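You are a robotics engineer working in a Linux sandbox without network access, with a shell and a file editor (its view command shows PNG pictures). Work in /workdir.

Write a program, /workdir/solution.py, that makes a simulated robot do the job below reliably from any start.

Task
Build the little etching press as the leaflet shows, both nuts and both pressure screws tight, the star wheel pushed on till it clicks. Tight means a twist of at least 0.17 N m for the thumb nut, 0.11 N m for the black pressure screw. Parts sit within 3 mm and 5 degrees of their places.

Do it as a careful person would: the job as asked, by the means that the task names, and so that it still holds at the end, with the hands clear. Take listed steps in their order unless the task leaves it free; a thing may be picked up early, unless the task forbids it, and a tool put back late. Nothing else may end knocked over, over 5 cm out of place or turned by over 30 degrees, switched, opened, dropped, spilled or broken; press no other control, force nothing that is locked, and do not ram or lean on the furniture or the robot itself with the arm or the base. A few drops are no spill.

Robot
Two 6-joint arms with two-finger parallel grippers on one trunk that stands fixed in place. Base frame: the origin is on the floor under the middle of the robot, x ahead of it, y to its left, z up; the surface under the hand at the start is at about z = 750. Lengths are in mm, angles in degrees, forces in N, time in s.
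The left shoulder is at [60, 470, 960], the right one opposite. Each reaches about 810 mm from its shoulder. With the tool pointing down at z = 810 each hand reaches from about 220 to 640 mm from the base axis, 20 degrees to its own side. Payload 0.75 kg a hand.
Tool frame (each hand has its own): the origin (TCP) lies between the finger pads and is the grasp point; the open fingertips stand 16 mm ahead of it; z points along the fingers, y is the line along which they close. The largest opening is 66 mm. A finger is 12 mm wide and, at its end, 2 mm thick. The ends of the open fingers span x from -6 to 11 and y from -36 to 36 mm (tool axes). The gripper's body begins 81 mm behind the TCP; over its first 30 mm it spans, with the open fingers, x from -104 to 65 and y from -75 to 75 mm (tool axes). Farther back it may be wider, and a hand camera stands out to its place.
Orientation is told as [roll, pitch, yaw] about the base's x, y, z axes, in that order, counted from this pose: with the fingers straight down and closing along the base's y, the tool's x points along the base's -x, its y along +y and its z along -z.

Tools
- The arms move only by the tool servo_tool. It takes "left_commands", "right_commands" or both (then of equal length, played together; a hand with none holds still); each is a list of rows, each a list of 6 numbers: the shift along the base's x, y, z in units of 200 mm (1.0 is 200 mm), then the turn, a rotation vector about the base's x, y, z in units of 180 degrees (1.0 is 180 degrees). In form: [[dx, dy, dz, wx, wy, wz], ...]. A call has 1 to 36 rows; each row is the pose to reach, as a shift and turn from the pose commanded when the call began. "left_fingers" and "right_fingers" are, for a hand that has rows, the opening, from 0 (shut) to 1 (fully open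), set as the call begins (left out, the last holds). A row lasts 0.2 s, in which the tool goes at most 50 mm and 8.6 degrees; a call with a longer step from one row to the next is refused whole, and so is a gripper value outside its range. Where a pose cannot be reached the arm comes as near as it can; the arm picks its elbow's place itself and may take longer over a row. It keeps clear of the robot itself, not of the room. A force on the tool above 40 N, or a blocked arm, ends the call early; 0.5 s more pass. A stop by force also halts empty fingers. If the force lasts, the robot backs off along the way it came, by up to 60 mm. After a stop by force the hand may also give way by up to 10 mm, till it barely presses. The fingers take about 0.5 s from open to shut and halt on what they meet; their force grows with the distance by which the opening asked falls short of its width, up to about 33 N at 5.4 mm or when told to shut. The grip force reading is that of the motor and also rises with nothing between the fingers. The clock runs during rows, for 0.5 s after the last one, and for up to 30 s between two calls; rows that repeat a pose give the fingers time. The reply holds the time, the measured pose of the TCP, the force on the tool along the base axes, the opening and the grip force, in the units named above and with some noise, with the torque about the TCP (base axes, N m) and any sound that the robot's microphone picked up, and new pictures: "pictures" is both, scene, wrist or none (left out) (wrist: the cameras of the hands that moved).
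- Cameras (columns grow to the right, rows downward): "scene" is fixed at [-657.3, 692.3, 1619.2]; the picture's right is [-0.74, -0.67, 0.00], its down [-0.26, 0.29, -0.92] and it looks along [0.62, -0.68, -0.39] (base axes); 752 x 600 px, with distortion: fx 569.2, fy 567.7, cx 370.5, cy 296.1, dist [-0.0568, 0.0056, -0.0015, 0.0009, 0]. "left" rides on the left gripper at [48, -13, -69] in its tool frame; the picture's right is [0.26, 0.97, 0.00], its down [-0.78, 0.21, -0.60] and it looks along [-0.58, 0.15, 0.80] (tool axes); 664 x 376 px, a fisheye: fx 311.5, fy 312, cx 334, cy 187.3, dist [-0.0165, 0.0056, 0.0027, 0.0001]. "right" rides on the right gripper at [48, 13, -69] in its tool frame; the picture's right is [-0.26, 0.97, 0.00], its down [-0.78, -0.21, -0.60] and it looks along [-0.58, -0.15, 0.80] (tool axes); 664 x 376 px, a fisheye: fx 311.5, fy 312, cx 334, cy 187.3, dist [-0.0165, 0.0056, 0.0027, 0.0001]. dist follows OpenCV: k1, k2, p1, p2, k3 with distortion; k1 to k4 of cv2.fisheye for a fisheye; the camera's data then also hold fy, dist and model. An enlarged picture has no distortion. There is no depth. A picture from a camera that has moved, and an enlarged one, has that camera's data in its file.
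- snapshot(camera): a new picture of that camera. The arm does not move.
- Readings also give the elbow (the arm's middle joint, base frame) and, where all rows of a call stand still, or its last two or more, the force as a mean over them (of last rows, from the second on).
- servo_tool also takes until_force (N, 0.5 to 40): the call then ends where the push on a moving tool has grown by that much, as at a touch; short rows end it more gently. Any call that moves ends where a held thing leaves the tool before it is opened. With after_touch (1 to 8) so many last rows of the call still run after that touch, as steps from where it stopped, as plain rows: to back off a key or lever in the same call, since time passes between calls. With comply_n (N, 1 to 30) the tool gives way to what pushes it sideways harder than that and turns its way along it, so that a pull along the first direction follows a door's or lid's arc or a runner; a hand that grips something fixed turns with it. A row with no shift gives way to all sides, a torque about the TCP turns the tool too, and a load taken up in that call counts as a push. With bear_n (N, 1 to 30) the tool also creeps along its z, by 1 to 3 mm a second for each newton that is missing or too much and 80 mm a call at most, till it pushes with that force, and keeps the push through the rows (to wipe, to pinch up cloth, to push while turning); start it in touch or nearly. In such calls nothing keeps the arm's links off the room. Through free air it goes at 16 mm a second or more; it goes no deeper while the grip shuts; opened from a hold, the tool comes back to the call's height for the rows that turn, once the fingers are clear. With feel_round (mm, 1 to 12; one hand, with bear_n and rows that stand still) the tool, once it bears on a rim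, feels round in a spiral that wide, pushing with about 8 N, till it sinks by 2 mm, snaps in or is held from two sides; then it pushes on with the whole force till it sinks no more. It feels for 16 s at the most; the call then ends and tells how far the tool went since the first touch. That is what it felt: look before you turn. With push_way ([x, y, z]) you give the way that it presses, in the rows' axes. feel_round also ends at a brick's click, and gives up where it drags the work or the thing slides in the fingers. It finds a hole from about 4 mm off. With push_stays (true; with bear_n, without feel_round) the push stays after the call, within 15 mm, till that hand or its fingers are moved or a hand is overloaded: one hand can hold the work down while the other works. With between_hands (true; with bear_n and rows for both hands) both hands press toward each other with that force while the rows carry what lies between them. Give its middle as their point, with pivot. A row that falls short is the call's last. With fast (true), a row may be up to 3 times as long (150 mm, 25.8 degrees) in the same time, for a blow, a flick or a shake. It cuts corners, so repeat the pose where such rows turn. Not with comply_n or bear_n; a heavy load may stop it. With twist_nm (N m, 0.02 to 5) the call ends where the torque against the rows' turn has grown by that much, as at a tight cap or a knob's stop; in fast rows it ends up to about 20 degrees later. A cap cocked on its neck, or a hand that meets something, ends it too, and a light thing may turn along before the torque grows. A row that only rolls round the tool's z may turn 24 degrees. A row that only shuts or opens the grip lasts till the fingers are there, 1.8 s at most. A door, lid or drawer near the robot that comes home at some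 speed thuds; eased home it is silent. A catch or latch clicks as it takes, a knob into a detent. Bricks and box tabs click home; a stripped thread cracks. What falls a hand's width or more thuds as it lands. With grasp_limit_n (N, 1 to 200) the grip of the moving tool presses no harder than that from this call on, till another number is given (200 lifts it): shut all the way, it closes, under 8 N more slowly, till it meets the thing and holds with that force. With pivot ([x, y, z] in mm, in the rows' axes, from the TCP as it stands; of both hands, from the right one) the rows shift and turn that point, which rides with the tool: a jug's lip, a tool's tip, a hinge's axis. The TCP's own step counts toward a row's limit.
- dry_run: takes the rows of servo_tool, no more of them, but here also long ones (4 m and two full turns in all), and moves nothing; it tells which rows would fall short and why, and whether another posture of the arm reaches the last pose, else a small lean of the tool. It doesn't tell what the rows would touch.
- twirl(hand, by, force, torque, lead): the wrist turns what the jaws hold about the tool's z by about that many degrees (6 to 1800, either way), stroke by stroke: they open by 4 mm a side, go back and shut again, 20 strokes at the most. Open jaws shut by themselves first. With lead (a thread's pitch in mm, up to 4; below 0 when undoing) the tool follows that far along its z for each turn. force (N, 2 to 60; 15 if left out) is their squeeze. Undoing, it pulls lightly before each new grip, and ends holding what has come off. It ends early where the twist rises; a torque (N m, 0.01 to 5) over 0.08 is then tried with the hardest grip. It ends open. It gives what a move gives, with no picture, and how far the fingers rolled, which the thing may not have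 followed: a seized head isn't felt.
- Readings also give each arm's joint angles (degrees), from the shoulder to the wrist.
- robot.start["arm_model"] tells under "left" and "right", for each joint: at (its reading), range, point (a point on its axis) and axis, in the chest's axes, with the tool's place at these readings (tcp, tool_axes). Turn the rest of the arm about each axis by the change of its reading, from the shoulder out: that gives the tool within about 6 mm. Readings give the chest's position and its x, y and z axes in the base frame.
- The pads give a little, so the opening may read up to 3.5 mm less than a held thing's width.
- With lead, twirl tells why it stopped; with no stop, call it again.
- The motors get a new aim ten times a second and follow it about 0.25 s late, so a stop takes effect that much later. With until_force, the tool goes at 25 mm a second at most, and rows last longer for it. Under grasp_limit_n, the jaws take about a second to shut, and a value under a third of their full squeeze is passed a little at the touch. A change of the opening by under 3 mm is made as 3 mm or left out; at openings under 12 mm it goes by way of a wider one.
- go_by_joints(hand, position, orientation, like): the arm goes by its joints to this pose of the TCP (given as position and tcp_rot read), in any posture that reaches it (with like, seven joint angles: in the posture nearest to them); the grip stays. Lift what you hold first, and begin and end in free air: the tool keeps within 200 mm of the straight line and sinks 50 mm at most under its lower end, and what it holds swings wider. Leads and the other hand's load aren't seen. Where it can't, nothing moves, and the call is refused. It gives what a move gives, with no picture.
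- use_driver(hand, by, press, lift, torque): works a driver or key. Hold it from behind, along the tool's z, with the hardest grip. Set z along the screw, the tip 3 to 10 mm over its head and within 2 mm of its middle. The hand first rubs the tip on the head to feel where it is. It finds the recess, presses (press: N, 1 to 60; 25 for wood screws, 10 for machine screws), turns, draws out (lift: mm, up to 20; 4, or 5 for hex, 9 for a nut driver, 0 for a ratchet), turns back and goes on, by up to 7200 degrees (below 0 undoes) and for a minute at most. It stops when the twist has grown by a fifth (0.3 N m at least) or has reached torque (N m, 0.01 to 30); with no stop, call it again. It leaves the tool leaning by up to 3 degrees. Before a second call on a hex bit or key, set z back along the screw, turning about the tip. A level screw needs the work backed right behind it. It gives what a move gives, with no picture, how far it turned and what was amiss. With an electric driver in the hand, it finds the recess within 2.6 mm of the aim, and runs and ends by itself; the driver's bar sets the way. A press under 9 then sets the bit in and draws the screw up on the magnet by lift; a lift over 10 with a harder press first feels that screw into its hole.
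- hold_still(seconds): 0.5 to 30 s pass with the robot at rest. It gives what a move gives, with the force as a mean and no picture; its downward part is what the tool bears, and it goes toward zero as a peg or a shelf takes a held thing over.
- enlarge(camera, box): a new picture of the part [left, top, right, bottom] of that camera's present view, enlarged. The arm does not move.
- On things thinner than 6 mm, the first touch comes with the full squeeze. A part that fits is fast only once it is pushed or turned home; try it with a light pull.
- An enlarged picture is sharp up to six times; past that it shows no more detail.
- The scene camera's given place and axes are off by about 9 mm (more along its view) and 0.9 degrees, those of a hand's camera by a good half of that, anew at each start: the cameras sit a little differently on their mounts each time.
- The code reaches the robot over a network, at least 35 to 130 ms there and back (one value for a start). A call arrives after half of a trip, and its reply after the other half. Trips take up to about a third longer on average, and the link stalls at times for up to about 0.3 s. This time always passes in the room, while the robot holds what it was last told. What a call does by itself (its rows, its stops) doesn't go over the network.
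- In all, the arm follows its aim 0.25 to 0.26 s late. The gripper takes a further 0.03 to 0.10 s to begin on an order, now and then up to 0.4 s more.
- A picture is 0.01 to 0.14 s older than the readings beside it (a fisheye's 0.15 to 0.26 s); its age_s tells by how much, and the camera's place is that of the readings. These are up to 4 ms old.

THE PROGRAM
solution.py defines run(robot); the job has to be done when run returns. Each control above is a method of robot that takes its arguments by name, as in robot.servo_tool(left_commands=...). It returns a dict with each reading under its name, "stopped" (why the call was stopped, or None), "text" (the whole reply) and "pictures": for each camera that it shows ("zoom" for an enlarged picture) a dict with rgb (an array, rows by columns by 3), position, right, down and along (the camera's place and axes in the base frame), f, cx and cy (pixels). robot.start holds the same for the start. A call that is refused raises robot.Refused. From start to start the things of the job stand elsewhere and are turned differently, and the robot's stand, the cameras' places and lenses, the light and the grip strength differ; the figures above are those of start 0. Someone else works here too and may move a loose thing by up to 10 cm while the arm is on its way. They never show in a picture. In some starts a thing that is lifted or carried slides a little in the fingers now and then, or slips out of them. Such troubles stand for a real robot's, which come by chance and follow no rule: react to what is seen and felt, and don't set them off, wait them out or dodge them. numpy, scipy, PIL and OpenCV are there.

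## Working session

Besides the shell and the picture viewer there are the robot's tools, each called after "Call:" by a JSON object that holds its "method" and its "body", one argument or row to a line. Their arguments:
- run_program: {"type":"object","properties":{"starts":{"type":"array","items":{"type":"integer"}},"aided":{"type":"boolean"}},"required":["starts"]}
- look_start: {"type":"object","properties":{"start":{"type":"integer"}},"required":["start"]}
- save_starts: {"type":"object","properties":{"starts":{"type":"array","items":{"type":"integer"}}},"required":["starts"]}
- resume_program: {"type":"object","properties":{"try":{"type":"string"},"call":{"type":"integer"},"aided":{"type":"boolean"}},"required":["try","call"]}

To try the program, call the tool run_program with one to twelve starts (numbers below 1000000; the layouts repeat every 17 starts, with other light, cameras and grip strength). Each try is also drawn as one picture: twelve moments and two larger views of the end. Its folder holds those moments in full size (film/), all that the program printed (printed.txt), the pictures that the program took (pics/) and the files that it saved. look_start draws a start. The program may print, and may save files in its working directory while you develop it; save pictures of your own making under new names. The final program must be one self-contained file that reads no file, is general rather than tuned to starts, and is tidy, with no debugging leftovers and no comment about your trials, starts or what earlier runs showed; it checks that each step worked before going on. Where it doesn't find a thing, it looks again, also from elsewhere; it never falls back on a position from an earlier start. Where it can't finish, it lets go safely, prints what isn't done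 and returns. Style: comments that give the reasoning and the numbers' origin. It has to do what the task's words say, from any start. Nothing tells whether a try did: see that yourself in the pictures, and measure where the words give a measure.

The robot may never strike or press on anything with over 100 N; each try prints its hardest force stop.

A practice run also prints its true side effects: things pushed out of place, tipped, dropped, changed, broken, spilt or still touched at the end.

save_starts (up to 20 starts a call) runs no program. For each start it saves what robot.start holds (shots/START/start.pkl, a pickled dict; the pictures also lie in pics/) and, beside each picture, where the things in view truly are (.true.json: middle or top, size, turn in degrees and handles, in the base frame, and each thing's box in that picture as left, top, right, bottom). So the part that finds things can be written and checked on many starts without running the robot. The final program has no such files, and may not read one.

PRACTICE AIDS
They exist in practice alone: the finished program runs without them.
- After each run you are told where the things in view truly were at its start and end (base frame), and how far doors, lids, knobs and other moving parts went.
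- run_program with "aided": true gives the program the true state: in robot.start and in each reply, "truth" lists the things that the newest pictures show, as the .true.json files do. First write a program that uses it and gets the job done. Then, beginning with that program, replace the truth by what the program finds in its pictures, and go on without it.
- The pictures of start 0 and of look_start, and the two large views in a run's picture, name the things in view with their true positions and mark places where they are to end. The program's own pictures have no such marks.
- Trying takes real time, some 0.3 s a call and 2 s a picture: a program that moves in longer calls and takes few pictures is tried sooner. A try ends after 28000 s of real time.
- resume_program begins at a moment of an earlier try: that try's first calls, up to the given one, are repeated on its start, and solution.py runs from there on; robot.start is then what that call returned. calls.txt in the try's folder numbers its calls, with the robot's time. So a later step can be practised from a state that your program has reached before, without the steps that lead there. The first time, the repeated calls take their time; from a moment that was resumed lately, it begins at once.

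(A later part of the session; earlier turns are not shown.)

```bash
cd /workdir; ls; wc -l src/*; ls dev; cat dev/ed.py; cat dev/build.py
```

```text
dev
pics
runs
shots
solution.py
src
src_042
start0
    11 src/05_dev.py
   184 src/10_geometry.py
   207 src/20_pictures.py
   221 src/30_models.py
   270 src/40_arm.py
   152 src/50_site.py
    84 src/55_bearings.py
   255 src/60_search.py
   140 src/70_plan.py
   298 src/80_handling.py
   124 src/85_threads.py
    99 src/87_star.py
   168 src/90_job.py
  2213 total
__pycache__
build.py
c1.py
c2.py
core.py
devaid.py
dl.py
dv.py
ed.py
err7left.pkl
err7right.pkl
ex.py
f1.py
f2.py
g1.py
g2.py
g3.py
k1.pkl
k1.py
k2.pkl
k2.py
k3.py
kin.py
kin0.py
km.py
lib.py
lint.py
mos.py
n1.py
n2.py
n3.py
n4.py
n5.py
n6.py
p1.py
p2.py
p3.py
p4.py
pl.pkl
pl1.py
pl2.py
pl3.py
pl4.py
pl5.py
pl6.py
pl7.py
plot.py
q1.py
s1.py
s2.py
s2b.py
s3.py
s4.py
sim.py
sim0.py
sim2.py
t1.py
t2.py
truth.py
v1.py
x_cal.py
x_fine.py
x_idle.py
x_job.py
x_noise.py
x_nut.py
x_play.py
x_reach.py
x_star.py
x_stiff.py
x_survey.py
x_watch.py
def sub(p,a,b):
    p='/workdir/src/'+p;s=open(p).read();assert a in s,(p,a);open(p,'w').write(s.replace(a,b))
def cut(p,a,b,new):
    p='/workdir/src/'+p;s=open(p).read();i=s.index(a);j=s.index(b,i) if b else len(s);open(p,'w').write(s[:i]+new+s[j:])
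import sys,glob,re
final='final' in sys.argv
src=''.join(open(f).read() for f in sorted(glob.glob('/workdir/src/[0-9]*.py')))
if final: src=''.join(l for l in src.splitlines(True) if '# DEV' not in l)
open('/workdir/dev/lib.py','w').write(src)
extra=[a for a in sys.argv[1:] if a.endswith('.py')]
if extra: src+='\n'+open(extra[0]).read()
if 'lib' not in sys.argv: open('/workdir/solution.py','w').write(src)
```

```bash
cd /workdir/src; cat 40_arm.py 50_site.py
```

```text
# ---------------------------------------------------------------------------------------------
# One arm. Joint angles q: shoulder azimuth, upper arm from the upright, elbow bend, forearm roll,
# wrist bend, tool roll. Link lengths and ranges follow from robot.start["arm_model"].
# ---------------------------------------------------------------------------------------------
UPPER_ARM, FOREARM, TOOL = 305.94, 300., 199.7
OPEN = 66.
DOWN = turn(Y, 180)                 # the tool at roll, pitch and yaw 0
# Some degrees inside the joints' ranges, and off the straight wrist and the stretched elbow, where the
# readings go astray.
LOWEST = np.array([-120, -45, 17, -160, 12, -168])
HIGHEST = np.array([120, 79, 152, 160, 120, 168])
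# Friction holds each joint this far short of its aim, and it gives way this far per N m (measured
# by pressing on the board).
PLAY = np.array([.29, .6, .36, .1, .1, .2])
GIVE = np.array([.7, .23, .24, 1.05, .55, 0])
# How far the arm may differ from what the motors tell: its foot (6), each joint's zero (6) and the
# camera's mount (6). The foot's values also take up the first, rough sight of the frame.
ARM_DOUBT = np.array([40, 40, 20, 1, 1, 8, .01, 1.2, 1.2, 5, 4, 4, 5, 5, 12, .6, .6, .6])


def links(q):
    """The poses of the six links, counted from the shoulder."""
    T, poses = SAME, []
    for j, (axis, reach) in enumerate(((Z, 0), (Y, 0), (Y, UPPER_ARM), (Z, FOREARM), (Y, 0), (Z, 0))):
        T = T @ pose(reach * Z) @ turn(axis, q[..., j])
        poses.append(T)
    return poses


def forward(q):
    return links(q)[-1] @ pose(TOOL * Z)


def inverse(T):
    """Joint angles with the elbow up; where T is too far, the elbow comes out straight."""
    wrist = T[..., :3, 3] - TOOL * T[..., :3, 2]
    far = length(wrist)
    bend = np.arccos(np.clip((far ** 2 - UPPER_ARM ** 2 - FOREARM ** 2) / (2 * UPPER_ARM * FOREARM), -1, 1))
    lean = np.arccos(wrist[..., 2] / far) - np.arctan2(FOREARM * np.sin(bend), UPPER_ARM + FOREARM * np.cos(bend))
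    q = np.degrees([np.arctan2(wrist[..., 1], wrist[..., 0]), lean, bend])
    M = turn(Y, -q[1] - q[2]) @ turn(Z, -q[0]) @ T
    rest = [np.arctan2(M[..., 1, 2], M[..., 0, 2]), np.arccos(np.clip(M[..., 2, 2], -1, 1)),
            np.arctan2(M[..., 2, 1], -M[..., 2, 0])]
    return np.stack([*q, *np.degrees(rest)], -1)


def give(q, loads):
    """Degrees by which each joint gives way to loads: (link, mm along its z, force in the shoulder's axes)."""
    L, torque = links(q), np.zeros(np.shape(q))
    for j, axis in enumerate((2, 1, 1, 2, 1, 2)):
        for link, out, force in loads:
            if link >= j:
                lever = at(L[link], out * Z) - L[j][..., :3, 3]
                torque[..., j] += (np.cross(lever / 1000, force) * L[j][..., :3, axis]).sum(-1)
    return GIVE * torque


def sag(q):
    """How far the links' weights (N, fitted to the arm's droop) draw each joint."""
    return give(q, [(1, .7 * UPPER_ARM, -5.8 * Z), (2, .35 * FOREARM, -2.9 * Z), (3, -.15 * FOREARM, -2.9 * Z),
                    (5, 92, -4.9 * Z)])


def reachable(q, slack=0):
    return ((q > LOWEST - slack) & (q < HIGHEST + slack)).all(-1)


def paced(postures, pace):
    """Rows along a chain of postures, at pace mm or 8 degrees a row, easing in and out."""
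    dense = np.vstack([postures[0], *(between(a, b, 1.5)[1:] for a, b in zip(postures, postures[1:]))])
    d = as_step(inv(forward(dense[:-1])) @ forward(dense[1:]))
    time = np.r_[0, np.cumsum(np.maximum(length(d[:, :3]) / pace, length(d[:, 3:]) / 8) + 1e-9)]
    n = int(time[-1] + 2.2)
    speeds = np.minimum(1, np.minimum(np.arange(n) + 1, np.arange(n, 0, -1) - .5) / 2)
    ticks = np.cumsum(speeds) / speeds.sum() * time[-1]
    return np.stack([np.interp(ticks, time, column) for column in dense.T], 1)


class Trouble(Exception):
    """A step did not go as planned."""


class Hopeless(Exception):
    """No further try would help."""


class Arm:
    """Turns true tool poses into commands and readings into true poses.

    The motors' readings are off by several degrees, but in a steady way: a fixed error of the arm's
    foot, of each joint's zero and of the camera's mount. These are solved from sights of the frame."""

    def __init__(self, robot, name):
        self.robot, self.name, self.heard = robot, name, ''
        start = robot.start
        self.shoulder = pose(np.add(start['arm_model'][name]['point'][1], np.round(start['chest position'])))
        self.read(start)
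        self.lens = Picture(start['pictures'][name])
        self.told_mount = inv(self.told) @ self.lens.told
        self.skin = hand_skin(self.told_mount[:3, 3])
        self.told_foot = pose((-500, 0, -760)) @ self.shoulder      # a guess until the frame is found
        self.sights = []
        self.errors, self.doubt = np.zeros(18), np.diag(ARM_DOUBT ** 2)
        self.aim, self.anchored = self.told, False      # the commanded pose, and whether it is sure
        self.bias, self.side = np.zeros(6), np.zeros(6)
        self.opening, self.held, self.cast = OPEN, None, np.ones(3)

    def read(self, reply):
        self.reply = reply
        rot = Rotation.from_euler('xyz', reply[self.name + '_tcp_rot'], degrees=True).as_matrix()
        self.told = pose(reply[self.name + '_position'], rot) @ DOWN
        self.q = inverse(inv(self.shoulder) @ self.told)
        self.width = reply[self.name + '_grip_width']
        self.heard += str(reply.get('heard') or '')

    def call(self, control, **arguments):
        try:
            self.read(getattr(self.robot, control)(**arguments))
        except self.robot.Refused as refusal:
            raise Trouble(f'the {self.name} arm refused: {refusal}')

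    # ----- true poses
    def tool(self, q=None, errors=None):
        e = self.errors if errors is None else errors
        return self.told_foot @ step(e[..., :6]) @ forward((self.q if q is None else q) + e[..., 6:12])

    def mount(self, errors=None):
        return self.told_mount @ step((self.errors if errors is None else errors)[..., 12:])

    def camera(self, q=None, errors=None):
        return self.tool(q, errors) @ self.mount(errors)

    def joints(self, T):
        q = inverse(inv(self.told_foot @ step(self.errors[:6])) @ T)
        return np.where(q[..., 2:3] > 1, q - self.errors[6:12], 0)      # 0 is never reachable

    def camera_slopes(self, q):
        """How the frame's pose in the camera's axes changes with each error, for a stack of postures."""
        nudged = self.camera(q[:, None], self.errors + .01 * np.eye(18))
        return np.swapaxes(as_step(nudged @ inv(self.camera(q))[:, None]), 1, 2) / .01

    def calibrate(self, picture, fit):
        """Takes one more sight of the frame into the estimate of the arm's errors."""
        floor = np.diag(np.square([.1, .1, .1, .03, .03, .03]))        # the readings' rounding
        self.sights.append((picture.q, inv(fit.T) @ picture.camera, np.linalg.inv(np.linalg.inv(fit.weight) + floor)))
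        q, cameras, weights = map(np.array, zip(*self.sights))
        prior = np.diag(ARM_DOUBT ** -2.)
        for round_ in range(8):
            miss, J = as_step(cameras @ inv(self.camera(q))), self.camera_slopes(q)
            odd = np.einsum('ni,nij,nj->n', miss, weights, miss) * (round_ > 2)
            W = weights / (1 + odd / 30)[:, None, None]                # a false sight counts little
            self.doubt = np.linalg.inv(prior + np.einsum('nia,nij,njb->ab', J, W, J))
            self.errors = self.errors + self.doubt @ (np.einsum('nia,nij,nj->a', J, W, miss) - prior @ self.errors)

    # ----- pictures
    def picture(self, data, mask_fingers=True):
        picture = Picture(data)
        picture.q = inverse(inv(self.shoulder) @ picture.told @ inv(self.told_mount))
        picture.camera, picture.cast = self.camera(picture.q), self.cast
        if mask_fingers:
            mask = np.zeros(picture.rgb.shape[:2], np.uint8)
            for piece in finger_pieces(self.width):
                P = at(inv(self.mount()), skin([piece], 8))
                uv = picture.project(P[P[:, 2] > 5])
                cv2.fillConvexPoly(mask, cv2.convexHull(np.clip(uv, -9000, 9000).astype(np.int32)), 1)
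            rim = 2 * int(picture.f[0] / 110) + 1       # about 0.7 mm more at the fingertips
            picture.fingers = cv2.dilate(mask, np.ones((rim, rim))) > 0
        return picture

    def snapshot(self):
        return self.picture(self.robot.snapshot(camera=self.name)['pictures'][self.name])

    def zoom(self, middle, radius, mask_fingers=True):
        """An enlarged picture of the ball round that point."""
        P = at(inv(self.camera()), middle)
        half = np.clip(self.lens.f[0] * radius / length(P), 32, self.lens.size[1] / 2 - 1)
        uv = np.clip(self.lens.project(P), half, self.lens.size - half)
        reply = self.robot.enlarge(camera=self.name, box=[int(v) for v in (*(uv - half), *(uv + half))])
        return self.picture(reply['pictures']['zoom'], mask_fingers)

    def look(self, shape, T):
        """The sharpest picture that holds all of the shape."""
        middle = at(T, shape.middle)
        if shape.radius + 8 > .5 * length(middle - self.camera()[:3, 3]):
            return self.snapshot()
        return self.zoom(middle, shape.radius + 14)

    # ----- moving
    def anchor(self):
        """Rows count from the commanded pose, which no reply tells; this makes it known. Free air only."""
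        T = self.shoulder @ forward(self.q - sag(self.q))
        rot = Rotation.from_matrix((T @ DOWN)[:3, :3]).as_euler('xyz', degrees=True)
        try:
            self.call('go_by_joints', hand=self.name, position=T[:3, 3].tolist(), orientation=rot.tolist())
        except Trouble:
            return
        self.aim, self.anchored = T, True
        self.bias, self.side = np.zeros(6), np.zeros(6)

    def forget_aim(self):
        """At a stop the commanded pose becomes the measured one, and the arm then sags under it."""
        self.aim, self.anchored = self.shoulder @ forward(self.q - sag(self.q)), False
        self.bias, self.side = np.zeros(6), np.zeros(6)

    def yielding(self, q, push):
        """Degrees by which the joints give way when the finger pads push with that force."""
        return give(q, [(5, TOOL + 10, push @ (self.told_foot @ step(self.errors[:6]))[:3, :3])])

    def aims(self, path, push=None):
        """The commands that take the joints along the path: each leads its joint by the play. For a push
        (a force at the finger pads) it leads further by what the joint gives way under it: an aim
        simply set beyond the work would press mostly sideways, as the arm is far stiffer along its reach."""
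        here, side, sides = self.q, self.side, []
        for q in path:
            moves = abs(q - here) > .04
            here, side = np.where(moves, q, here), np.where(moves, np.sign(q - here), side)
            sides.append(side)
        lead = PLAY * np.array(sides)
        if push is not None:
            lead += self.yielding(path, push)
        return self.shoulder @ forward(path - sag(path) + self.bias + lead), side

    def rows(self, aims):
        turns = as_step(aims @ inv(self.aim))[:, 3:]
        for before, w in zip(turns, turns[1:]):     # past half a turn, count on instead of jumping back
            w -= 360 * unit(w) * (length(w - before) > 180)
        return np.c_[(aims[:, :3, 3] - self.aim[:3, 3]) / 200, turns / 180].round(6).tolist()

    def send(self, aims, **options):
        self.call('servo_tool', **{self.name + '_commands': self.rows(aims)}, **options)
        self.aim = aims[-1]
        if self.reply['stopped']:
            self.forget_aim()
            raise Trouble(f"the {self.name} arm was stopped: {self.reply['stopped']}")

    def follow(self, path, rest=3, learn=.5, push=None, **options):
        """Goes along a path of joint angles, one row each, and rests for some rows: the soft joints
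        take a second to come to a stand. In free air, the share `learn` of what they then miss is
        added to their aims from there on."""
        aims, self.side = self.aims(np.array([*path] + [path[-1]] * rest), push)
        rows = []
        for a, b in zip([self.aim, *aims], aims):       # taking up the play can make a row too long
            d = as_step(inv(a) @ b)
            n = int(max(length(d[:3]) / 49, length(d[3:]) / 8.5)) + 1
            rows += [a @ step(d * k / n) for k in range(1, n + 1)]
        while rows:
            n = np.argmax(np.r_[length(np.array(self.rows(np.array(rows[:36])))[:, 3:]) > .9, True])
            self.send(np.array(rows[:n]), **options)
            rows = rows[n:]
        self.bias = self.bias + learn * np.clip(path[-1] - self.q, -1.5, 1.5)

    def trace(self, tools, rest=3, learn=.5, **options):
        """Goes through these tool poses, one row each."""
        path = self.joints(tools)
        if not reachable(path, 4).all() or abs(np.diff([self.q, *path], axis=0)).max() > 45:
            raise Trouble(f'the {self.name} arm cannot reach that far')
        self.follow(path, rest, learn, **options)

    def glide(self, T, pace=6., rest=3, learn=.5, **options):
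        """A slow move in a straight line, at pace mm a row."""
        here = self.tool()
        d = as_step(inv(here) @ T)
        n = int(max(length(d[:3]) / pace, length(d[3:]) / 4)) + 1
        self.trace(here @ step(np.outer(np.arange(1, n + 1) / n, d)), rest, learn, **options)

    def set_fingers(self, opening, **options):
        self.opening = opening
        self.send(self.aim[None], **{self.name + '_fingers': float(np.clip(opening / OPEN, 0, 1))}, **options)


# ---------------------------------------------------------------------------------------------
# What stands where, and paths that keep clear of it.
# ---------------------------------------------------------------------------------------------
class Site:
    """A map of the greatest height at each millimetre: all obstacles count as solid down to the table."""
    CORNER, SIZE = np.array([-500, -850]), np.array([900, 1700])

    def __init__(self, solids):
        self.heights = np.full(self.SIZE, TABLE_TOP, np.float32)
        x0, x1, y0, y1 = BOARD - np.repeat(self.CORNER, 2)
        self.heights[x0:x1, y0:y1] = BOARD_TOP
        self.widened = {}
        for shape, T in solids:
            for body, planes in zip(shape.bodies, np.split(shape.planes, shape.first[1:])):
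                self.add(at(T, body), planes @ inv(T))

    def add(self, corners, planes):
        lo = np.clip(np.floor(corners[:, :2].min(0) - self.CORNER), 0, self.SIZE - 1).astype(int)
        hi = np.clip(np.ceil(corners[:, :2].max(0) - self.CORNER) + 1, 1, self.SIZE).astype(int)
        x, y = np.ogrid[lo[0]:hi[0], lo[1]:hi[1]]
        top, bottom = corners[:, 2].max(), corners[:, 2].min()
        for a, b, c, d in planes:
            room = .3 - (a * (x + self.CORNER[0]) + b * (y + self.CORNER[1]) + d)
            if c > -1e-3:
                top = np.minimum(top, room / max(c, 1e-3))
            else:
                bottom = np.maximum(bottom, room / c)
        patch = self.heights[lo[0]:hi[0], lo[1]:hi[1]]
        np.maximum(patch, np.where(top >= bottom, top, TABLE_TOP), out=patch)

    def over(self, P, margin):
        """How high the points are over the highest thing within margin mm of them."""
        if margin not in self.widened:
            self.widened[margin] = cv2.dilate(self.heights, np.ones((2 * margin + 1,) * 2)).astype(np.float16)
        i = np.clip(P[..., 0] + (.5 - self.CORNER[0]), 0, self.SIZE[0] - 1).astype(np.int32)
        j = np.clip(P[..., 1] + (.5 - self.CORNER[1]), 0, self.SIZE[1] - 1).astype(np.int32)
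        return P[..., 2] - self.widened[margin][i, j]

    def room(self, arm, tools, opening, carried=None, wide=False, least=0):
        """By how much each tool pose could sink before the hand comes too near to something: within a
        millimetre at the fingertips for careful moves; quick ones stray by up to a centimetre. Below
        `least` the answer is not worked out fully."""
        tips, roots = both_fingers(TIP_SKIN, opening), both_fingers(ROOT_SKIN, opening)
        groups = [(arm.skin, 6, 3), (tips, 1, 0), (roots, 4, 2)] + [(carried, 1, 0)] * (carried is not None)
        room = np.full(len(tools), np.inf)
        for some in (slice(0, None, 13), slice(None)):
            for points, margin, height in groups:
                left = np.flatnonzero(room > least)
                for i in np.array_split(left, len(left) // 300 + 1):
                    P = at(tools[i], points[some])
                    over = self.over(P, margin + 10 * wide) - height - 12 * wide
                    if wide:        # also over the tallest loose part, wherever someone may have put it
                        over = np.minimum(over, P[..., 2] - 44)
                    room[i] = np.minimum(room[i], over.min(1))
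        return room

    def leeway(self, arm, q, wide, least=0):
        """The room in each posture, for the hand with its present opening and load."""
        carried = arm.held and at(arm.held.grip, arm.held.kind.shape.P[::3])
        return self.room(arm, arm.tool(q), arm.opening, carried, wide, least)

    def clears(self, arm, q, wide):
        return self.leeway(arm, q, wide) > 0


def strain(q):
    """A cost that keeps postures away from the joints' ends, the stretched elbow and the straight wrist."""
    near = np.maximum(0, 1 - np.minimum(q - LOWEST, HIGHEST - q) / [10, 9, 10, 25, 18, 25])
    return np.where(reachable(q), (2 * near ** 2).sum(-1), np.inf)


def effort(a, b):
    """About the seconds that a move between two postures takes."""
    return (np.abs(a - b) / [25, 25, 35, 40, 40, 40]).max(-1)


def ways_up(arm, site, q):
    """Chains of postures from q to where the hand has room all round, each with its cost. They go
    straight up and then tip the upper arm back, which lifts the hand even at full stretch."""
    line = np.vstack([q, arm.joints(pose(np.outer(np.arange(10, 131, 10), Z)) @ arm.tool(q))])
    smooth = 1 + np.cumprod(reachable(line[1:]) & (abs(np.diff(line, axis=0)).max(1) < 20)).sum()
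    lifts, ways = np.array([0, 2, 4, 7, 10, 14, 19, 26]), []
    for n in {1, min(4, smooth), smooth}:
        bend = line[n - 1]
        tops = np.maximum(bend - np.outer(lifts, np.eye(6)[1]), np.minimum(LOWEST, bend))
        free = site.clears(arm, tops, True)
        if free.any():
            room = site.leeway(arm, between(bend, tops[free][0], .5), False, -np.inf)
            if room.min() >= min(0, room[0]):
                ways += [(n + lift, np.vstack([line[:n], top])) for lift, top in zip(lifts[free], tops[free])]
    return ways


def find_way(arm, site, goal):
    """Rows from here to the goal: slowly up, quickly across, slowly down."""
    downs = ways_up(arm, site, goal)
    pairs = [(i + j, up, down) for i, up in ways_up(arm, site, arm.q) for j, down in downs]
    pairs.sort(key=lambda pair: pair[0])
    for i in np.unique(np.geomspace(1, len(pairs), 70).round().astype(int)) if pairs else ():      # low ones first
        _, up, down = pairs[i - 1]
        if site.clears(arm, between(up[-1], down[-1], 1.2), True).all():
            legs = (up, 24), (np.array([up[-1], down[-1]]), 42), (down[::-1], 20)
            return np.vstack([paced(chain, pace) for chain, pace in legs if np.ptp(chain, axis=0).any()] + [goal])
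    return None


def travel(arm, site, goal, then=()):
    """A move through free air. False where there is no way, or where the robot itself is in it or in
    that of the postures that are to follow."""
    path = find_way(arm, site, goal)
    if path is None:
        note('no way', arm.q, goal)  # DEV
        return False
    if not arm.anchored and site.clears(arm, arm.q[None], True)[0]:
        arm.anchor()
    trial = arm.rows(arm.aims(np.array([*path[::-1][::len(path) // 33 + 1][::-1], *then]))[0])
    text = arm.robot.dry_run(**{arm.name + '_commands': trial})['text']
    if 'every row' not in text:
        note('dry run refuses', arm.q, goal, len(trial), text)  # DEV
        return False
    arm.bias = arm.bias * .5
    arm.follow(path, rest=4)
    return True


def views(arm, site, target, distances, lowest=45, count=500):
    """Postures that show the target between the open fingers, from at least `lowest` degrees up."""
    random = np.random.default_rng(int(arm.reply['t'] * 10))
    spin, roll = random.uniform(-180, 180, (2, count))
    slant = np.degrees(np.arccos(random.uniform(np.sin(np.radians(lowest)), 1, count)))
    # The fingers take up the picture's lower half, so the target is put 8 degrees above its middle.
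    cameras = pose(target) @ turn(Z, spin) @ turn(Y, 180 - slant) @ turn(Z, roll) \
        @ pose(-random.uniform(*distances, count)[:, None] * Z) @ turn(X, -8)
    q = arm.joints(cameras @ inv(arm.mount()))
    q = q[strain(q) < 1]
    return q[site.clears(arm, q, True)]


def travel_to_best(arm, site, postures, costs):
    costs = costs + effort(postures, arm.q) + strain(postures)
    return any(np.isfinite(costs[i]) and travel(arm, site, postures[i]) for i in np.argsort(costs)[:8])


def park(arm, site):
    """Draws the hand up and back, as far out to its own side as there is room."""
    outward = np.array([25, 10, -5, -20, -35]).repeat(2)
    q = np.array([[np.sign(arm.shoulder[1, 3]) * a, -15, 110, 0, 80, arm.q[5] * (k % 2)] for k, a in enumerate(outward)])
    costs = np.where(site.clears(arm, q, True), -outward, np.inf)
    if effort(q[costs == costs.min()], arm.q).min() > .3:
        travel_to_best(arm, site, q, costs)
```

```bash
cd /workdir/src; cat 60_search.py 70_plan.py
```

```text
# ---------------------------------------------------------------------------------------------
# Finding the loose parts and keeping track of them.
# ---------------------------------------------------------------------------------------------
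class Part:
    def __init__(self, kind, T, fit=None):
        self.kind, self.T, self.fit = kind, T, fit
        self.grip = self.width = None       # while it is held: its pose in the tool's axes, its width there
        self.untouched, self.seated, self.clicked = True, False, False
        self.entry = 12.                    # how far it has to be lifted to be free

    def middle(self):
        return at(self.T, self.kind.shape.middle)

    def covers(self, P, grow=3):
        return self.kind.shape.holds(at(inv(self.T), np.atleast_2d(P)), grow)

    def meets(self, other):
        inner = at(other.T, .8 * other.kind.shape.corners + .2 * other.kind.shape.middle)
        return self.covers(inner, 0).mean() > .1 or self.covers(other.middle(), 0)[0]


def convincing(kind, fit, picture):
    """Whether the fit is the part. Glare can hide its colour, so a very clear outline does without."""
    uv = picture.pixels(at(fit.T, kind.tinted))
    uv = uv[picture.shows(uv)]
    tinted = len(uv) and picture.sample(picture.colour(kind.colour), uv).mean() > .5
    return fit.score > (kind.sure if tinted else max(kind.sure, .72)) and fit.weakest > .28


def in_view(shape, T, picture, blockers=()):
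    """The share of the shape's edges that the picture shows."""
    P = at(T, shape.sketch(at(inv(T), picture.camera[:3, 3]))[0])
    seen = picture.shows(picture.pixels(P))
    for other, place in blockers:
        seen &= ~other.hides(at(inv(place), P), at(inv(place), picture.camera[:3, 3]))
    return seen.mean()


def on_table(P):
    """Where a part could lie: the table ends 35 mm before the board, and the leaflet stands behind it."""
    x, y = P[..., 0], abs(P[..., 1])
    return (x > BOARD[0] - 35) & (x < np.where(y > 215, 320, 143)) & (y < REACH - 40)


def guesses(kind, spot, picture, within):
    """The likeliest poses of such a part near the spot, with their scores, best first."""
    flat = kind.lying(7.5 if kind.shape.radius > 40 else 15)
    around = np.array(grid([-1, 1], [-1, 1], [0]))
    levels = ground(spot + around * min(kind.shape.radius + 4, 45))
    poses = [pose(z * Z) @ flat for z in {*levels, *(levels + kind.raised * (levels == BOARD_TOP))}]
    if np.ptp(levels) and not kind.raised:      # it may lean on the board's edge, one end on the table
        leaning = turn(np.cross(levels @ around, Z), np.degrees(np.arctan(np.c_[[2.5, 4.5, 6.5]] / kind.shape.radius * 1.4)))
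        poses += list(pose((TABLE_TOP + 5) * Z) @ leaning @ flat)
    return slide(kind.shape, pose(spot * [1, 1, 0]) @ np.vstack(poses), picture, within)


def fit_lying(kind, T, picture, span, blockers=(), thorough=False):
    """Fits a part that lies on something. Near the board's edge it may be well tilted."""
    at_edge = np.ptp(ground(at(T, kind.shape.corners * 1.2))) > 0 and not kind.raised
    doubt = [10, 10, 3, 8, 8, 10] if at_edge else [10, 10, 1, 4, 4, 10] if kind is SCREW else [10, 10, 1, 1, 1, 10]
    fit = Fit(kind.shape, T, picture, doubt, span, blockers)
    return polish(kind.shape, fit, picture, doubt, blockers, T) if thorough and fit.score > .4 else fit


def seeds(picture, kinds):
    """Spots worth a closer look, each with the kinds that could lie there."""
    eye, found = picture.camera[:3, 3], []
    for colour in {kind.colour for kind in kinds} - {'pale'} | ({'black'} if STAR in kinds else set()):
        mask = cv2.morphologyEx(picture.colour(colour).astype(np.uint8), cv2.MORPH_CLOSE, np.ones((3, 3)))
        _, _, stats, centres = cv2.connectedComponentsWithStats(cv2.morphologyEx(mask, cv2.MORPH_OPEN, np.ones((4, 4))))
        spots = picture.on_plane(centres[1:], 5)
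        for spot, area in zip(spots, stats[1:, 4] * (length(spots - eye) / picture.f[0]) ** 2):
            rivals = [k for k in KINDS if ('black' if k is STAR else k.colour) == colour      # the star by its hub
                      and 60 < area < 3 * k.shape.radius ** 2 + 300 and (k is not BUSH or ground(spot) == BOARD_TOP)]
            if set(rivals) & set(kinds) and on_table(spot) and length(spot - eye) < 450:
                if max(guesses(k, spot, picture, 16 + k.shape.radius / 4)[0][0] for k in rivals) > .3:
                    found.append((spot, rivals))
    # Steel and felt have no colour to go by, so their outlines are tried all over the picture.
    pale = [k for k in KINDS if k.colour == 'pale']
    cells = np.array(grid(range(-220, 320, 60), range(-660, 680, 60), [10.]))
    cells = cells[picture.shows(picture.pixels(cells), 20) & (length(cells - eye) < 430) & on_table(cells)]
    for kind in [k for k in pale if k in kinds]:
        hits = [slide(kind.shape, pose(cell * [1, 1, 0]) @ kind.lying(7.5), picture, 36) for cell in cells]
        for _, poses in sorted(hits, key=lambda hit: -hit[0][0])[:kind.count + 2]:
            fit = Fit(kind.shape, poses[0], picture, [10, 10, 6, 1, 1, 10], 7)
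            if fit.score > kind.sure and on_table(at(fit.T, .8 * kind.shape.corners)).all():
                found.append((at(fit.T, kind.shape.middle), pale))
    return sorted(found, key=lambda seed: length(seed[0] - eye))


class Bench:
    """The two arms, and all that is known to stand before them."""

    def __init__(self, robot):
        self.arms = [Arm(robot, 'left'), Arm(robot, 'right')]
        self.parts, self.frame = [], SAME
        self.fixtures = [(LEAFLET, SAME), (walls(REACH), SAME)]
        self.failures = []      # (arm, tool pose) of tries that went wrong, so that the next try differs
        self.trying, self.lost_at = None, np.zeros(3)

    def solids(self, without=None):
        return [(FRAME, self.frame)] + [(p.kind.shape, p.T) for p in self.parts if p is not without and p.grip is None]

    def site(self, without=None, also=()):
        stands = [(p.kind.stand, p.T) for p in self.parts if p.kind.raised and p.untouched]
        return Site([*self.solids(without), *self.fixtures, *stands, *also])

    def blockers(self, part, eye):
        """The solids that may hide some of the part from the eye."""
        shape = part.kind.shape
        sight = between(part.middle(), eye, 15)
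        return [(other, T) for other, T in self.solids(part)
                if length(sight - at(T, other.middle)).min() < other.radius + shape.radius]

    def missing(self):
        return [k for k in KINDS if sum(p.kind is k for p in self.parts) < k.count]

    def use(self, arm):
        """Takes the other arm out of this one's way."""
        for other in self.arms:
            if other is not arm:
                park(other, self.site())
        return arm

    def get_bearings(self):
        """Until the frame is found, the hands stay over anything that could stand on the table, and
        hardly farther out than the shoulders."""
        unknown = Site([(Shape([box(-499, 399, -849, 849, 0, 140)], pitch=900), SAME), (walls(520), SAME)])
        left, right = self.arms
        park(left, unknown)
        for arm in (right, left):
            find_frame(arm, unknown)
            calibrate(arm, self.site())
            park(arm, self.site())
        a, b = (at(arm.told_foot, arm.errors[:3]) for arm in self.arms)
        base = pose((a + b) / 2) @ turn(Z, np.degrees(np.arctan2(b[0] - a[0], a[1] - b[1]))) \
            @ pose(-(left.shoulder + right.shoulder)[:3, 3] / 2)
        self.fixtures.append((PLATFORM, base))
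        note('base', as_step(base))  # DEV

    def move_frame(self, T):
        T = pose(T[:3, 3] * [1, 1, 0]) @ turn(Z, np.degrees(np.arctan2(T[1, 0], T[0, 0])))
        for part in self.parts:
            if part.seated:
                part.T = T @ inv(self.frame) @ part.T
        self.frame = T

    def track_frame(self, arm, insist=False):
        """The frame stands loose, and a few newtons make it creep. This looks where it is now, if it is
        in view; where it is not as expected, from farther off. True if the hand has stayed where it was."""
        shape = CAPPED if any(p.seated and p.kind is CROSSHEAD for p in self.parts) else FRAME
        for tries in range(4):
            picture = arm.zoom(at(self.frame, FRAME.middle), 180) if tries else arm.snapshot()
            built = [(p.kind.shape, p.T) for p in self.parts if p.seated and p.kind is not CROSSHEAD]
            if arm.held:
                built.append((arm.held.kind.shape, arm.tool(picture.q) @ arm.held.grip))
            starts = [(self.frame, span) for span in (1.5, 5)]
            if tries:
                starts += [(T, 5) for T in slide(shape, self.frame @ turn(Z, np.arange(-30, 31, 3)), picture, 110)[1][:6]]
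            fits = [Fit(shape, T, picture, [span, span, .3, .1, .1, span], span, built) for T, span in starts]
            fit = max(fits, key=lambda fit: fit.score)
            note('  track', [round(float(f.score), 2) for f in fits], fit.count, as_step(fit.T), truth(arm, Kind('frame', 1, FRAME, '', [], [], []), fit.T))  # DEV
            keep(picture, shape, fit.T, 'track', built, self.frame)  # DEV
            if fit.score > .5 and fit.count > 150:
                self.move_frame(fit.T)
                return tries == 0
            if fits[0].count < 250 and not (insist or tries):
                return True
            site = self.site()
            q = views(arm, site, at(self.frame, FRAME.middle), (280, 380), 40, 1000)
            travel_to_best(arm, site, q, 3 * (effort(q, arm.q) < 1))
        raise Trouble('the press frame cannot be made out')

    def match(self, kind, spot, picture, within):
        """The part of that kind that the picture shows near the spot, if it does."""
        scores, poses = guesses(kind, spot, picture, within)
        frame = [(FRAME, self.frame)] if length(spot) < 260 else []
        fits = [fit_lying(kind, T, picture, 4, frame) for T in poses[:5][scores[:5] > .28]]
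        if fits:
            fits.append(fit_lying(kind, max(fits, key=lambda fit: fit.evidence).T, picture, 1, frame, True))
        fits = [fit for fit in fits if convincing(kind, fit, picture) and in_view(kind.shape, fit.T, picture, frame) > .8]
        best = max(fits, key=lambda fit: fit.evidence, default=None)
        return best and Part(kind, best.T, best)

    def adopt(self, part, picture):
        """Notes the part, unless something known explains that place in the picture as well."""
        known = [p for p in self.parts if p.grip is None and (p.meets(part) or part.meets(p))]
        if any(p.seated or fit_lying(p.kind, p.T, picture, 3).evidence > .97 * part.fit.evidence for p in known):
            return
        note('  adopt', part.kind.name, part.middle(), part.fit.score, int(part.fit.evidence), [p.kind.name for p in known])  # DEV
        self.parts = [p for p in self.parts if p not in known] + [part]

    def identify(self, arm, spot, rivals):
        """Has a closer look at the spot and notes the parts that explain it best."""
        picture = arm.zoom(spot, max(k.shape.radius for k in rivals) + 22)
        found = [self.match(kind, spot, picture, 16 + kind.shape.radius / 4) for kind in rivals]
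        note('identify', spot, [(k.name[:5], p and (round(float(p.fit.score), 2), int(p.fit.evidence))) for k, p in zip(rivals, found)])  # DEV
        for part in sorted(filter(None, found), key=lambda p: -p.fit.evidence):
            self.adopt(part, picture)

    def scan(self, arm, picture, kinds):
        """Looks through a picture for parts of these kinds that are not yet known."""
        done = []
        for spot, rivals in seeds(picture, kinds):
            sight = between(spot - 15 * unit(picture.camera[:3, 3] - spot), spot + 45 * unit(picture.camera[:3, 3] - spot), 3)
            known = [p for p in self.parts if p.grip is None and (p.seated or p.fit.score > .58) and p.covers(sight).any()]
            if not (any(p.kind in rivals or p.kind.shape.radius > 40 for p in known) or FRAME.holds(at(inv(self.frame), sight), 2).any()
                    or any(length(spot - s) < 15 and r == rivals for s, r in done)):
                done.append((spot, rivals))
                self.identify(arm, spot, rivals)

    def look_over(self, arm, spot, kinds):
        """Searches the table round the spot from high enough to pass over anything unknown."""
        site = self.site()
        q = views(self.use(arm), site, spot, (260, 320), 45, 2000)
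        q = q[at(arm.tool(q), np.vstack([arm.skin, FINGERTIP]))[..., 2].min(1) > 140]
        if travel_to_best(arm, site, q, angle(arm.camera(q)[:, :3, 2], -Z) / 8):
            self.scan(arm, arm.snapshot(), kinds)

    def nearest_arm(self, spot):
        return min(self.arms, key=lambda arm: length(spot - arm.told_foot[:3, 3]))

    def survey(self):
        """Each hand looks over its side of the table; while something is missing, also between those
        looks and farther out."""
        for k, y in enumerate(range(480, -481, -160)):
            for x in (-180, 50)[::(-1) ** k]:
                self.look_over(self.nearest_arm(np.array([x, y, 0])), np.array([x, y, 0.]), KINDS)
        self.search(lambda: [k for k in self.missing() if k is not BUSH], self.arms[1].tool()[:3, 3])

    def search(self, wanted, near):
        """Looks from ever new places, beginning near that point, until no kind is wanted any more."""
        spots = np.array(grid([-200, -70, 60, 200], range(-560, 561, 160), [0.]))
        spots = list(np.vstack([near * [1, 1, 0], spots[on_table(spots)]]))
        while wanted() and spots:
            near = spots.pop(np.argmin(length(np.array(spots) - near)))
            self.look_over(self.nearest_arm(near), near, wanted())

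    def lose(self, part):
        if not part.seated:
            self.parts.remove(part)
            self.lost_at = part.middle()

    def loose(self, kind):
        """The parts of that kind that are yet to be built in, the surest ones if too many were seen.
        It searches for them first if need be."""
        for _ in range(2):
            self.search(lambda: [kind] if kind in self.missing() else [], self.lost_at)
        parts = [p for p in self.parts if p.kind is kind]
        parts = [p for p in sorted(parts, key=lambda p: -p.fit.score - p.seated)[:kind.count] if not p.seated]
        if not parts:
            raise Hopeless(f'the {kind.name} is nowhere to be seen')
        return parts


# ---------------------------------------------------------------------------------------------
# Choosing arm and grip. Where no single grip serves both to take a part and to seat it, the part
# is put down on the way, turned over or nearer to the other arm, and taken anew.
# ---------------------------------------------------------------------------------------------
BACK = 30.      # the open hand comes and goes along its own axis from this far
SPARE = 10.     # and opens this much wider than the part
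LEG = 5.        # the cost of one more putting down and taking up, in the units of strain()


class Places:
    """Poses at which a part may be taken or let go, with a cost for each. It comes and goes along
    `way`, and is free of everything `entry` mm out. For a seat, `home` is where it is to end, `within`
    so many mm and degrees; it may take a `push` (N) to get there."""

    def __init__(self, poses, entry=12., costs=0., way=Z, home=None, within=(2.6, 4), push=0):
        self.poses, self.way, self.home, self.within, self.push = np.reshape(poses, (-1, 4, 4)), way, home, within, push
        self.out = np.outer(np.broadcast_to(entry, len(self.poses)) + 14, way)
        self.costs = np.broadcast_to(costs, len(self.poses))

    def on(self, T):
        """These seats, with the frame at T."""
        return Places(T @ self.poses, length(self.out) - 14, self.costs, T[:3, :3] @ self.way, T @ self.home,
                      self.within, self.push)


def rate(bench, arm, site, alike, places, grips, widths):
    """By place and grip (a tool pose in the part's axes): the cost, and the tool's pose."""
    tools = places.poses[:, None, None] @ alike @ grips[:, None]
    lean, tilt = angle(tools[..., :3, 2], -Z), abs(angle(tools[..., :3, 1], Z) - 90)
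    cost = (lean / 60) ** 2 + (tilt / (25 if places.home is None else 45)) ** 2 + places.costs[:, None, None]
    cost += np.maximum(0, -tools[..., 2, 0]) ** 2       # a camera under the hand sees little of the place
    index = np.argwhere((lean < 88) & (tilt < 58))
    i, j, k = index.T
    T, sums = tools[i, j, k], cost[i, j, k]
    q = arm.joints(T)
    sums += strain(q)
    if places.push:     # the posture that gives way least can push hardest
        sums += .35 * length((forward(q + arm.yielding(q, -places.push * places.way)) - forward(q))[:, :3, 3])
    for out, back in ((1, 0), (.5, 0), (0, BACK)):
        ok = np.isfinite(sums)
        other = arm.joints(pose(out * places.out[i[ok]]) @ T[ok] @ pose(-back * Z))
        sums[ok] += np.where(abs(other - q[ok]).max(-1) < 70, .3 * strain(other), np.inf)
    for width in np.unique(widths):
        for back, spare in ((0, SPARE), (0, 0), (8, SPARE), (18, SPARE), (BACK, SPARE)):
            ok = np.isfinite(sums) & (widths[j] == width)
            room = site.room(arm, T[ok] @ pose(-back * Z), min(width + spare, OPEN))
            sums[ok] += np.where(room > 0, .3 * (room < 1.5), np.inf)
    for culprit, failed in bench.failures:
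        if culprit is arm:
            apart = length(T[:, :3, 3] - failed[:3, 3]) / 40 + length(T[:, :3, :3] - failed[:3, :3]).sum(-1)
            sums += 2.5 * np.exp(-apart ** 2)
    cost[:] = np.inf
    cost[i, j, k] = sums
    i, j = np.indices(cost.shape[:2])
    return cost.min(2), tools[i, j, cost.argmin(2)]


def free_poses(site, kind, middle):
    """Poses in which the part could be put down on the board: for each way of lying some roomy spots,
    those near the middle between the arms first."""
    to_things = cv2.distanceTransform((site.heights <= BOARD_TOP).astype(np.uint8), cv2.DIST_L2, 3)
    to_edge = cv2.distanceTransform((site.heights > TABLE_TOP).astype(np.uint8), cv2.DIST_L2, 3)
    gaps = np.minimum(np.minimum(to_things, 3 * to_edge - 10), 45)
    spots, poses = np.array(grid(range(*BOARD[:2], 10), range(*BOARD[2:], 10), [BOARD_TOP])), []
    for T in kind.lying(30 if kind.shape.radius < 50 else 15, steady=True):
        outline = at(T, kind.shape.sketch(at(inv(T), 500 * Z))[0])[:, :2]
        P = spots[:, None, :2] + np.vstack([outline, outline[::2] / 2]) - site.CORNER
        room = gaps[tuple(P.astype(int).T)].min(0)
        merit = np.where(room > 9, room - length(spots - middle) / 12, -np.inf)
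        for _ in range(9):
            if np.isfinite(merit.max()):
                poses.append(pose(spots[merit.argmax()]) @ T)
                merit[length(spots - poses[-1][:3, 3]) < 70] = -np.inf
    return poses


class Plan:
    """The cheapest way for a part to one of the seats, with at most two stops."""

    def __init__(self, bench, part, seats, shelves=()):
        self.bench, self.part, self.site = bench, part, bench.site(part)
        self.seats, self.shelves, self.stops = seats, shelves, None
        never = np.full((1, 2, len(part.kind.grips)), np.inf)
        self.finish = np.vstack([never] + [self.table(seat.on(bench.frame)) for seat in seats]).min(0)

    def table(self, places):
        """The costs by place, arm and grip."""
        kind = self.part.kind
        return np.stack([rate(self.bench, arm, self.site, kind.alike, places, kind.grips, kind.widths)[0] + kind.risks
                         for arm in self.bench.arms], 1)

    def add_stops(self):
        """Works out what the rest of the way costs from each stop, and by each arm and grip."""
        kind = self.part.kind
        middle = sum(arm.told_foot[:3, 3] for arm in self.bench.arms) / 2 * [0, 1, 0] - 100 * X
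        poses = free_poses(self.site, kind, middle)
        rolls = [kind.round * (abs(T[2, 2]) < .5) * (5 if kind.raised else 1.5) for T in poses] + [0] * len(self.shelves)
        poses = np.array([*poses, *self.shelves])
        tables = np.vstack([self.table(Places(some)) for some in np.array_split(poses, len(poses) // 40 + 1)])
        self.onward = self.finish
        for _ in range(2):
            rest = LEG + np.array(rolls) + (tables + self.onward).min((1, 2))
            self.onward = np.minimum(self.finish, (tables + rest[:, None, None]).min(0))
        self.stops = Places(poses, costs=np.minimum(rest, 99))      # a useless stop still frees the hand

    def taking(self):
        """The cost, the arm to take the part with, the tool's pose in the part's axes, the width there."""
        kind, here = self.part.kind, Places(self.part.T, self.part.entry)
        first = self.table(here)[0]
        costs = first + self.finish
        if not costs.min() < first.min() + self.finish.min() + LEG:
            self.add_stops()
            costs = first + self.onward
        note('plan', kind.name, self.part.middle(), 'take', first.min(1), 'finish', self.finish.min(1), 'direct', (first + self.finish).min(1), 'best', costs.min(1))  # DEV
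        i, j = np.unravel_index(costs.argmin(), costs.shape)
        arm = self.bench.arms[i]
        tool = rate(self.bench, arm, self.site, kind.alike, here, kind.grips[[j]], kind.widths[[j]])[1][0, 0]
        return costs.min(), arm, inv(self.part.T) @ tool, kind.widths[j]

    def putting(self, arm):
        """Where to put the part, as it really sits in the hand: the places, which of them, the tool's pose."""
        part = self.part

        def best(places):
            costs, tools = rate(self.bench, arm, self.site, part.kind.alike, places, inv(part.grip)[None], np.r_[part.width])
            return costs.min(), places, costs.argmin(), tools[costs.argmin(), 0]

        self.site = self.bench.site(part)
        options = [best(seat.on(self.bench.frame)) for seat in self.seats]
        if self.stops is None and all(option[0] >= self.finish.min() + 2 * LEG for option in options):
            self.add_stops()
        if self.stops is not None:
            options.append(best(self.stops))
        cost, places, i, tool = min(options, key=lambda option: option[0])
        note('put', [round(float(o[0]), 1) for o in options], places.home is not None, places.poses[i][:3, 3], 'lean', angle(tool[:3, 2], -Z))  # DEV
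        if not np.isfinite(cost):
            raise Trouble(f'there is no place for the {part.kind.name} as it is held')
        return places, i, tool
```

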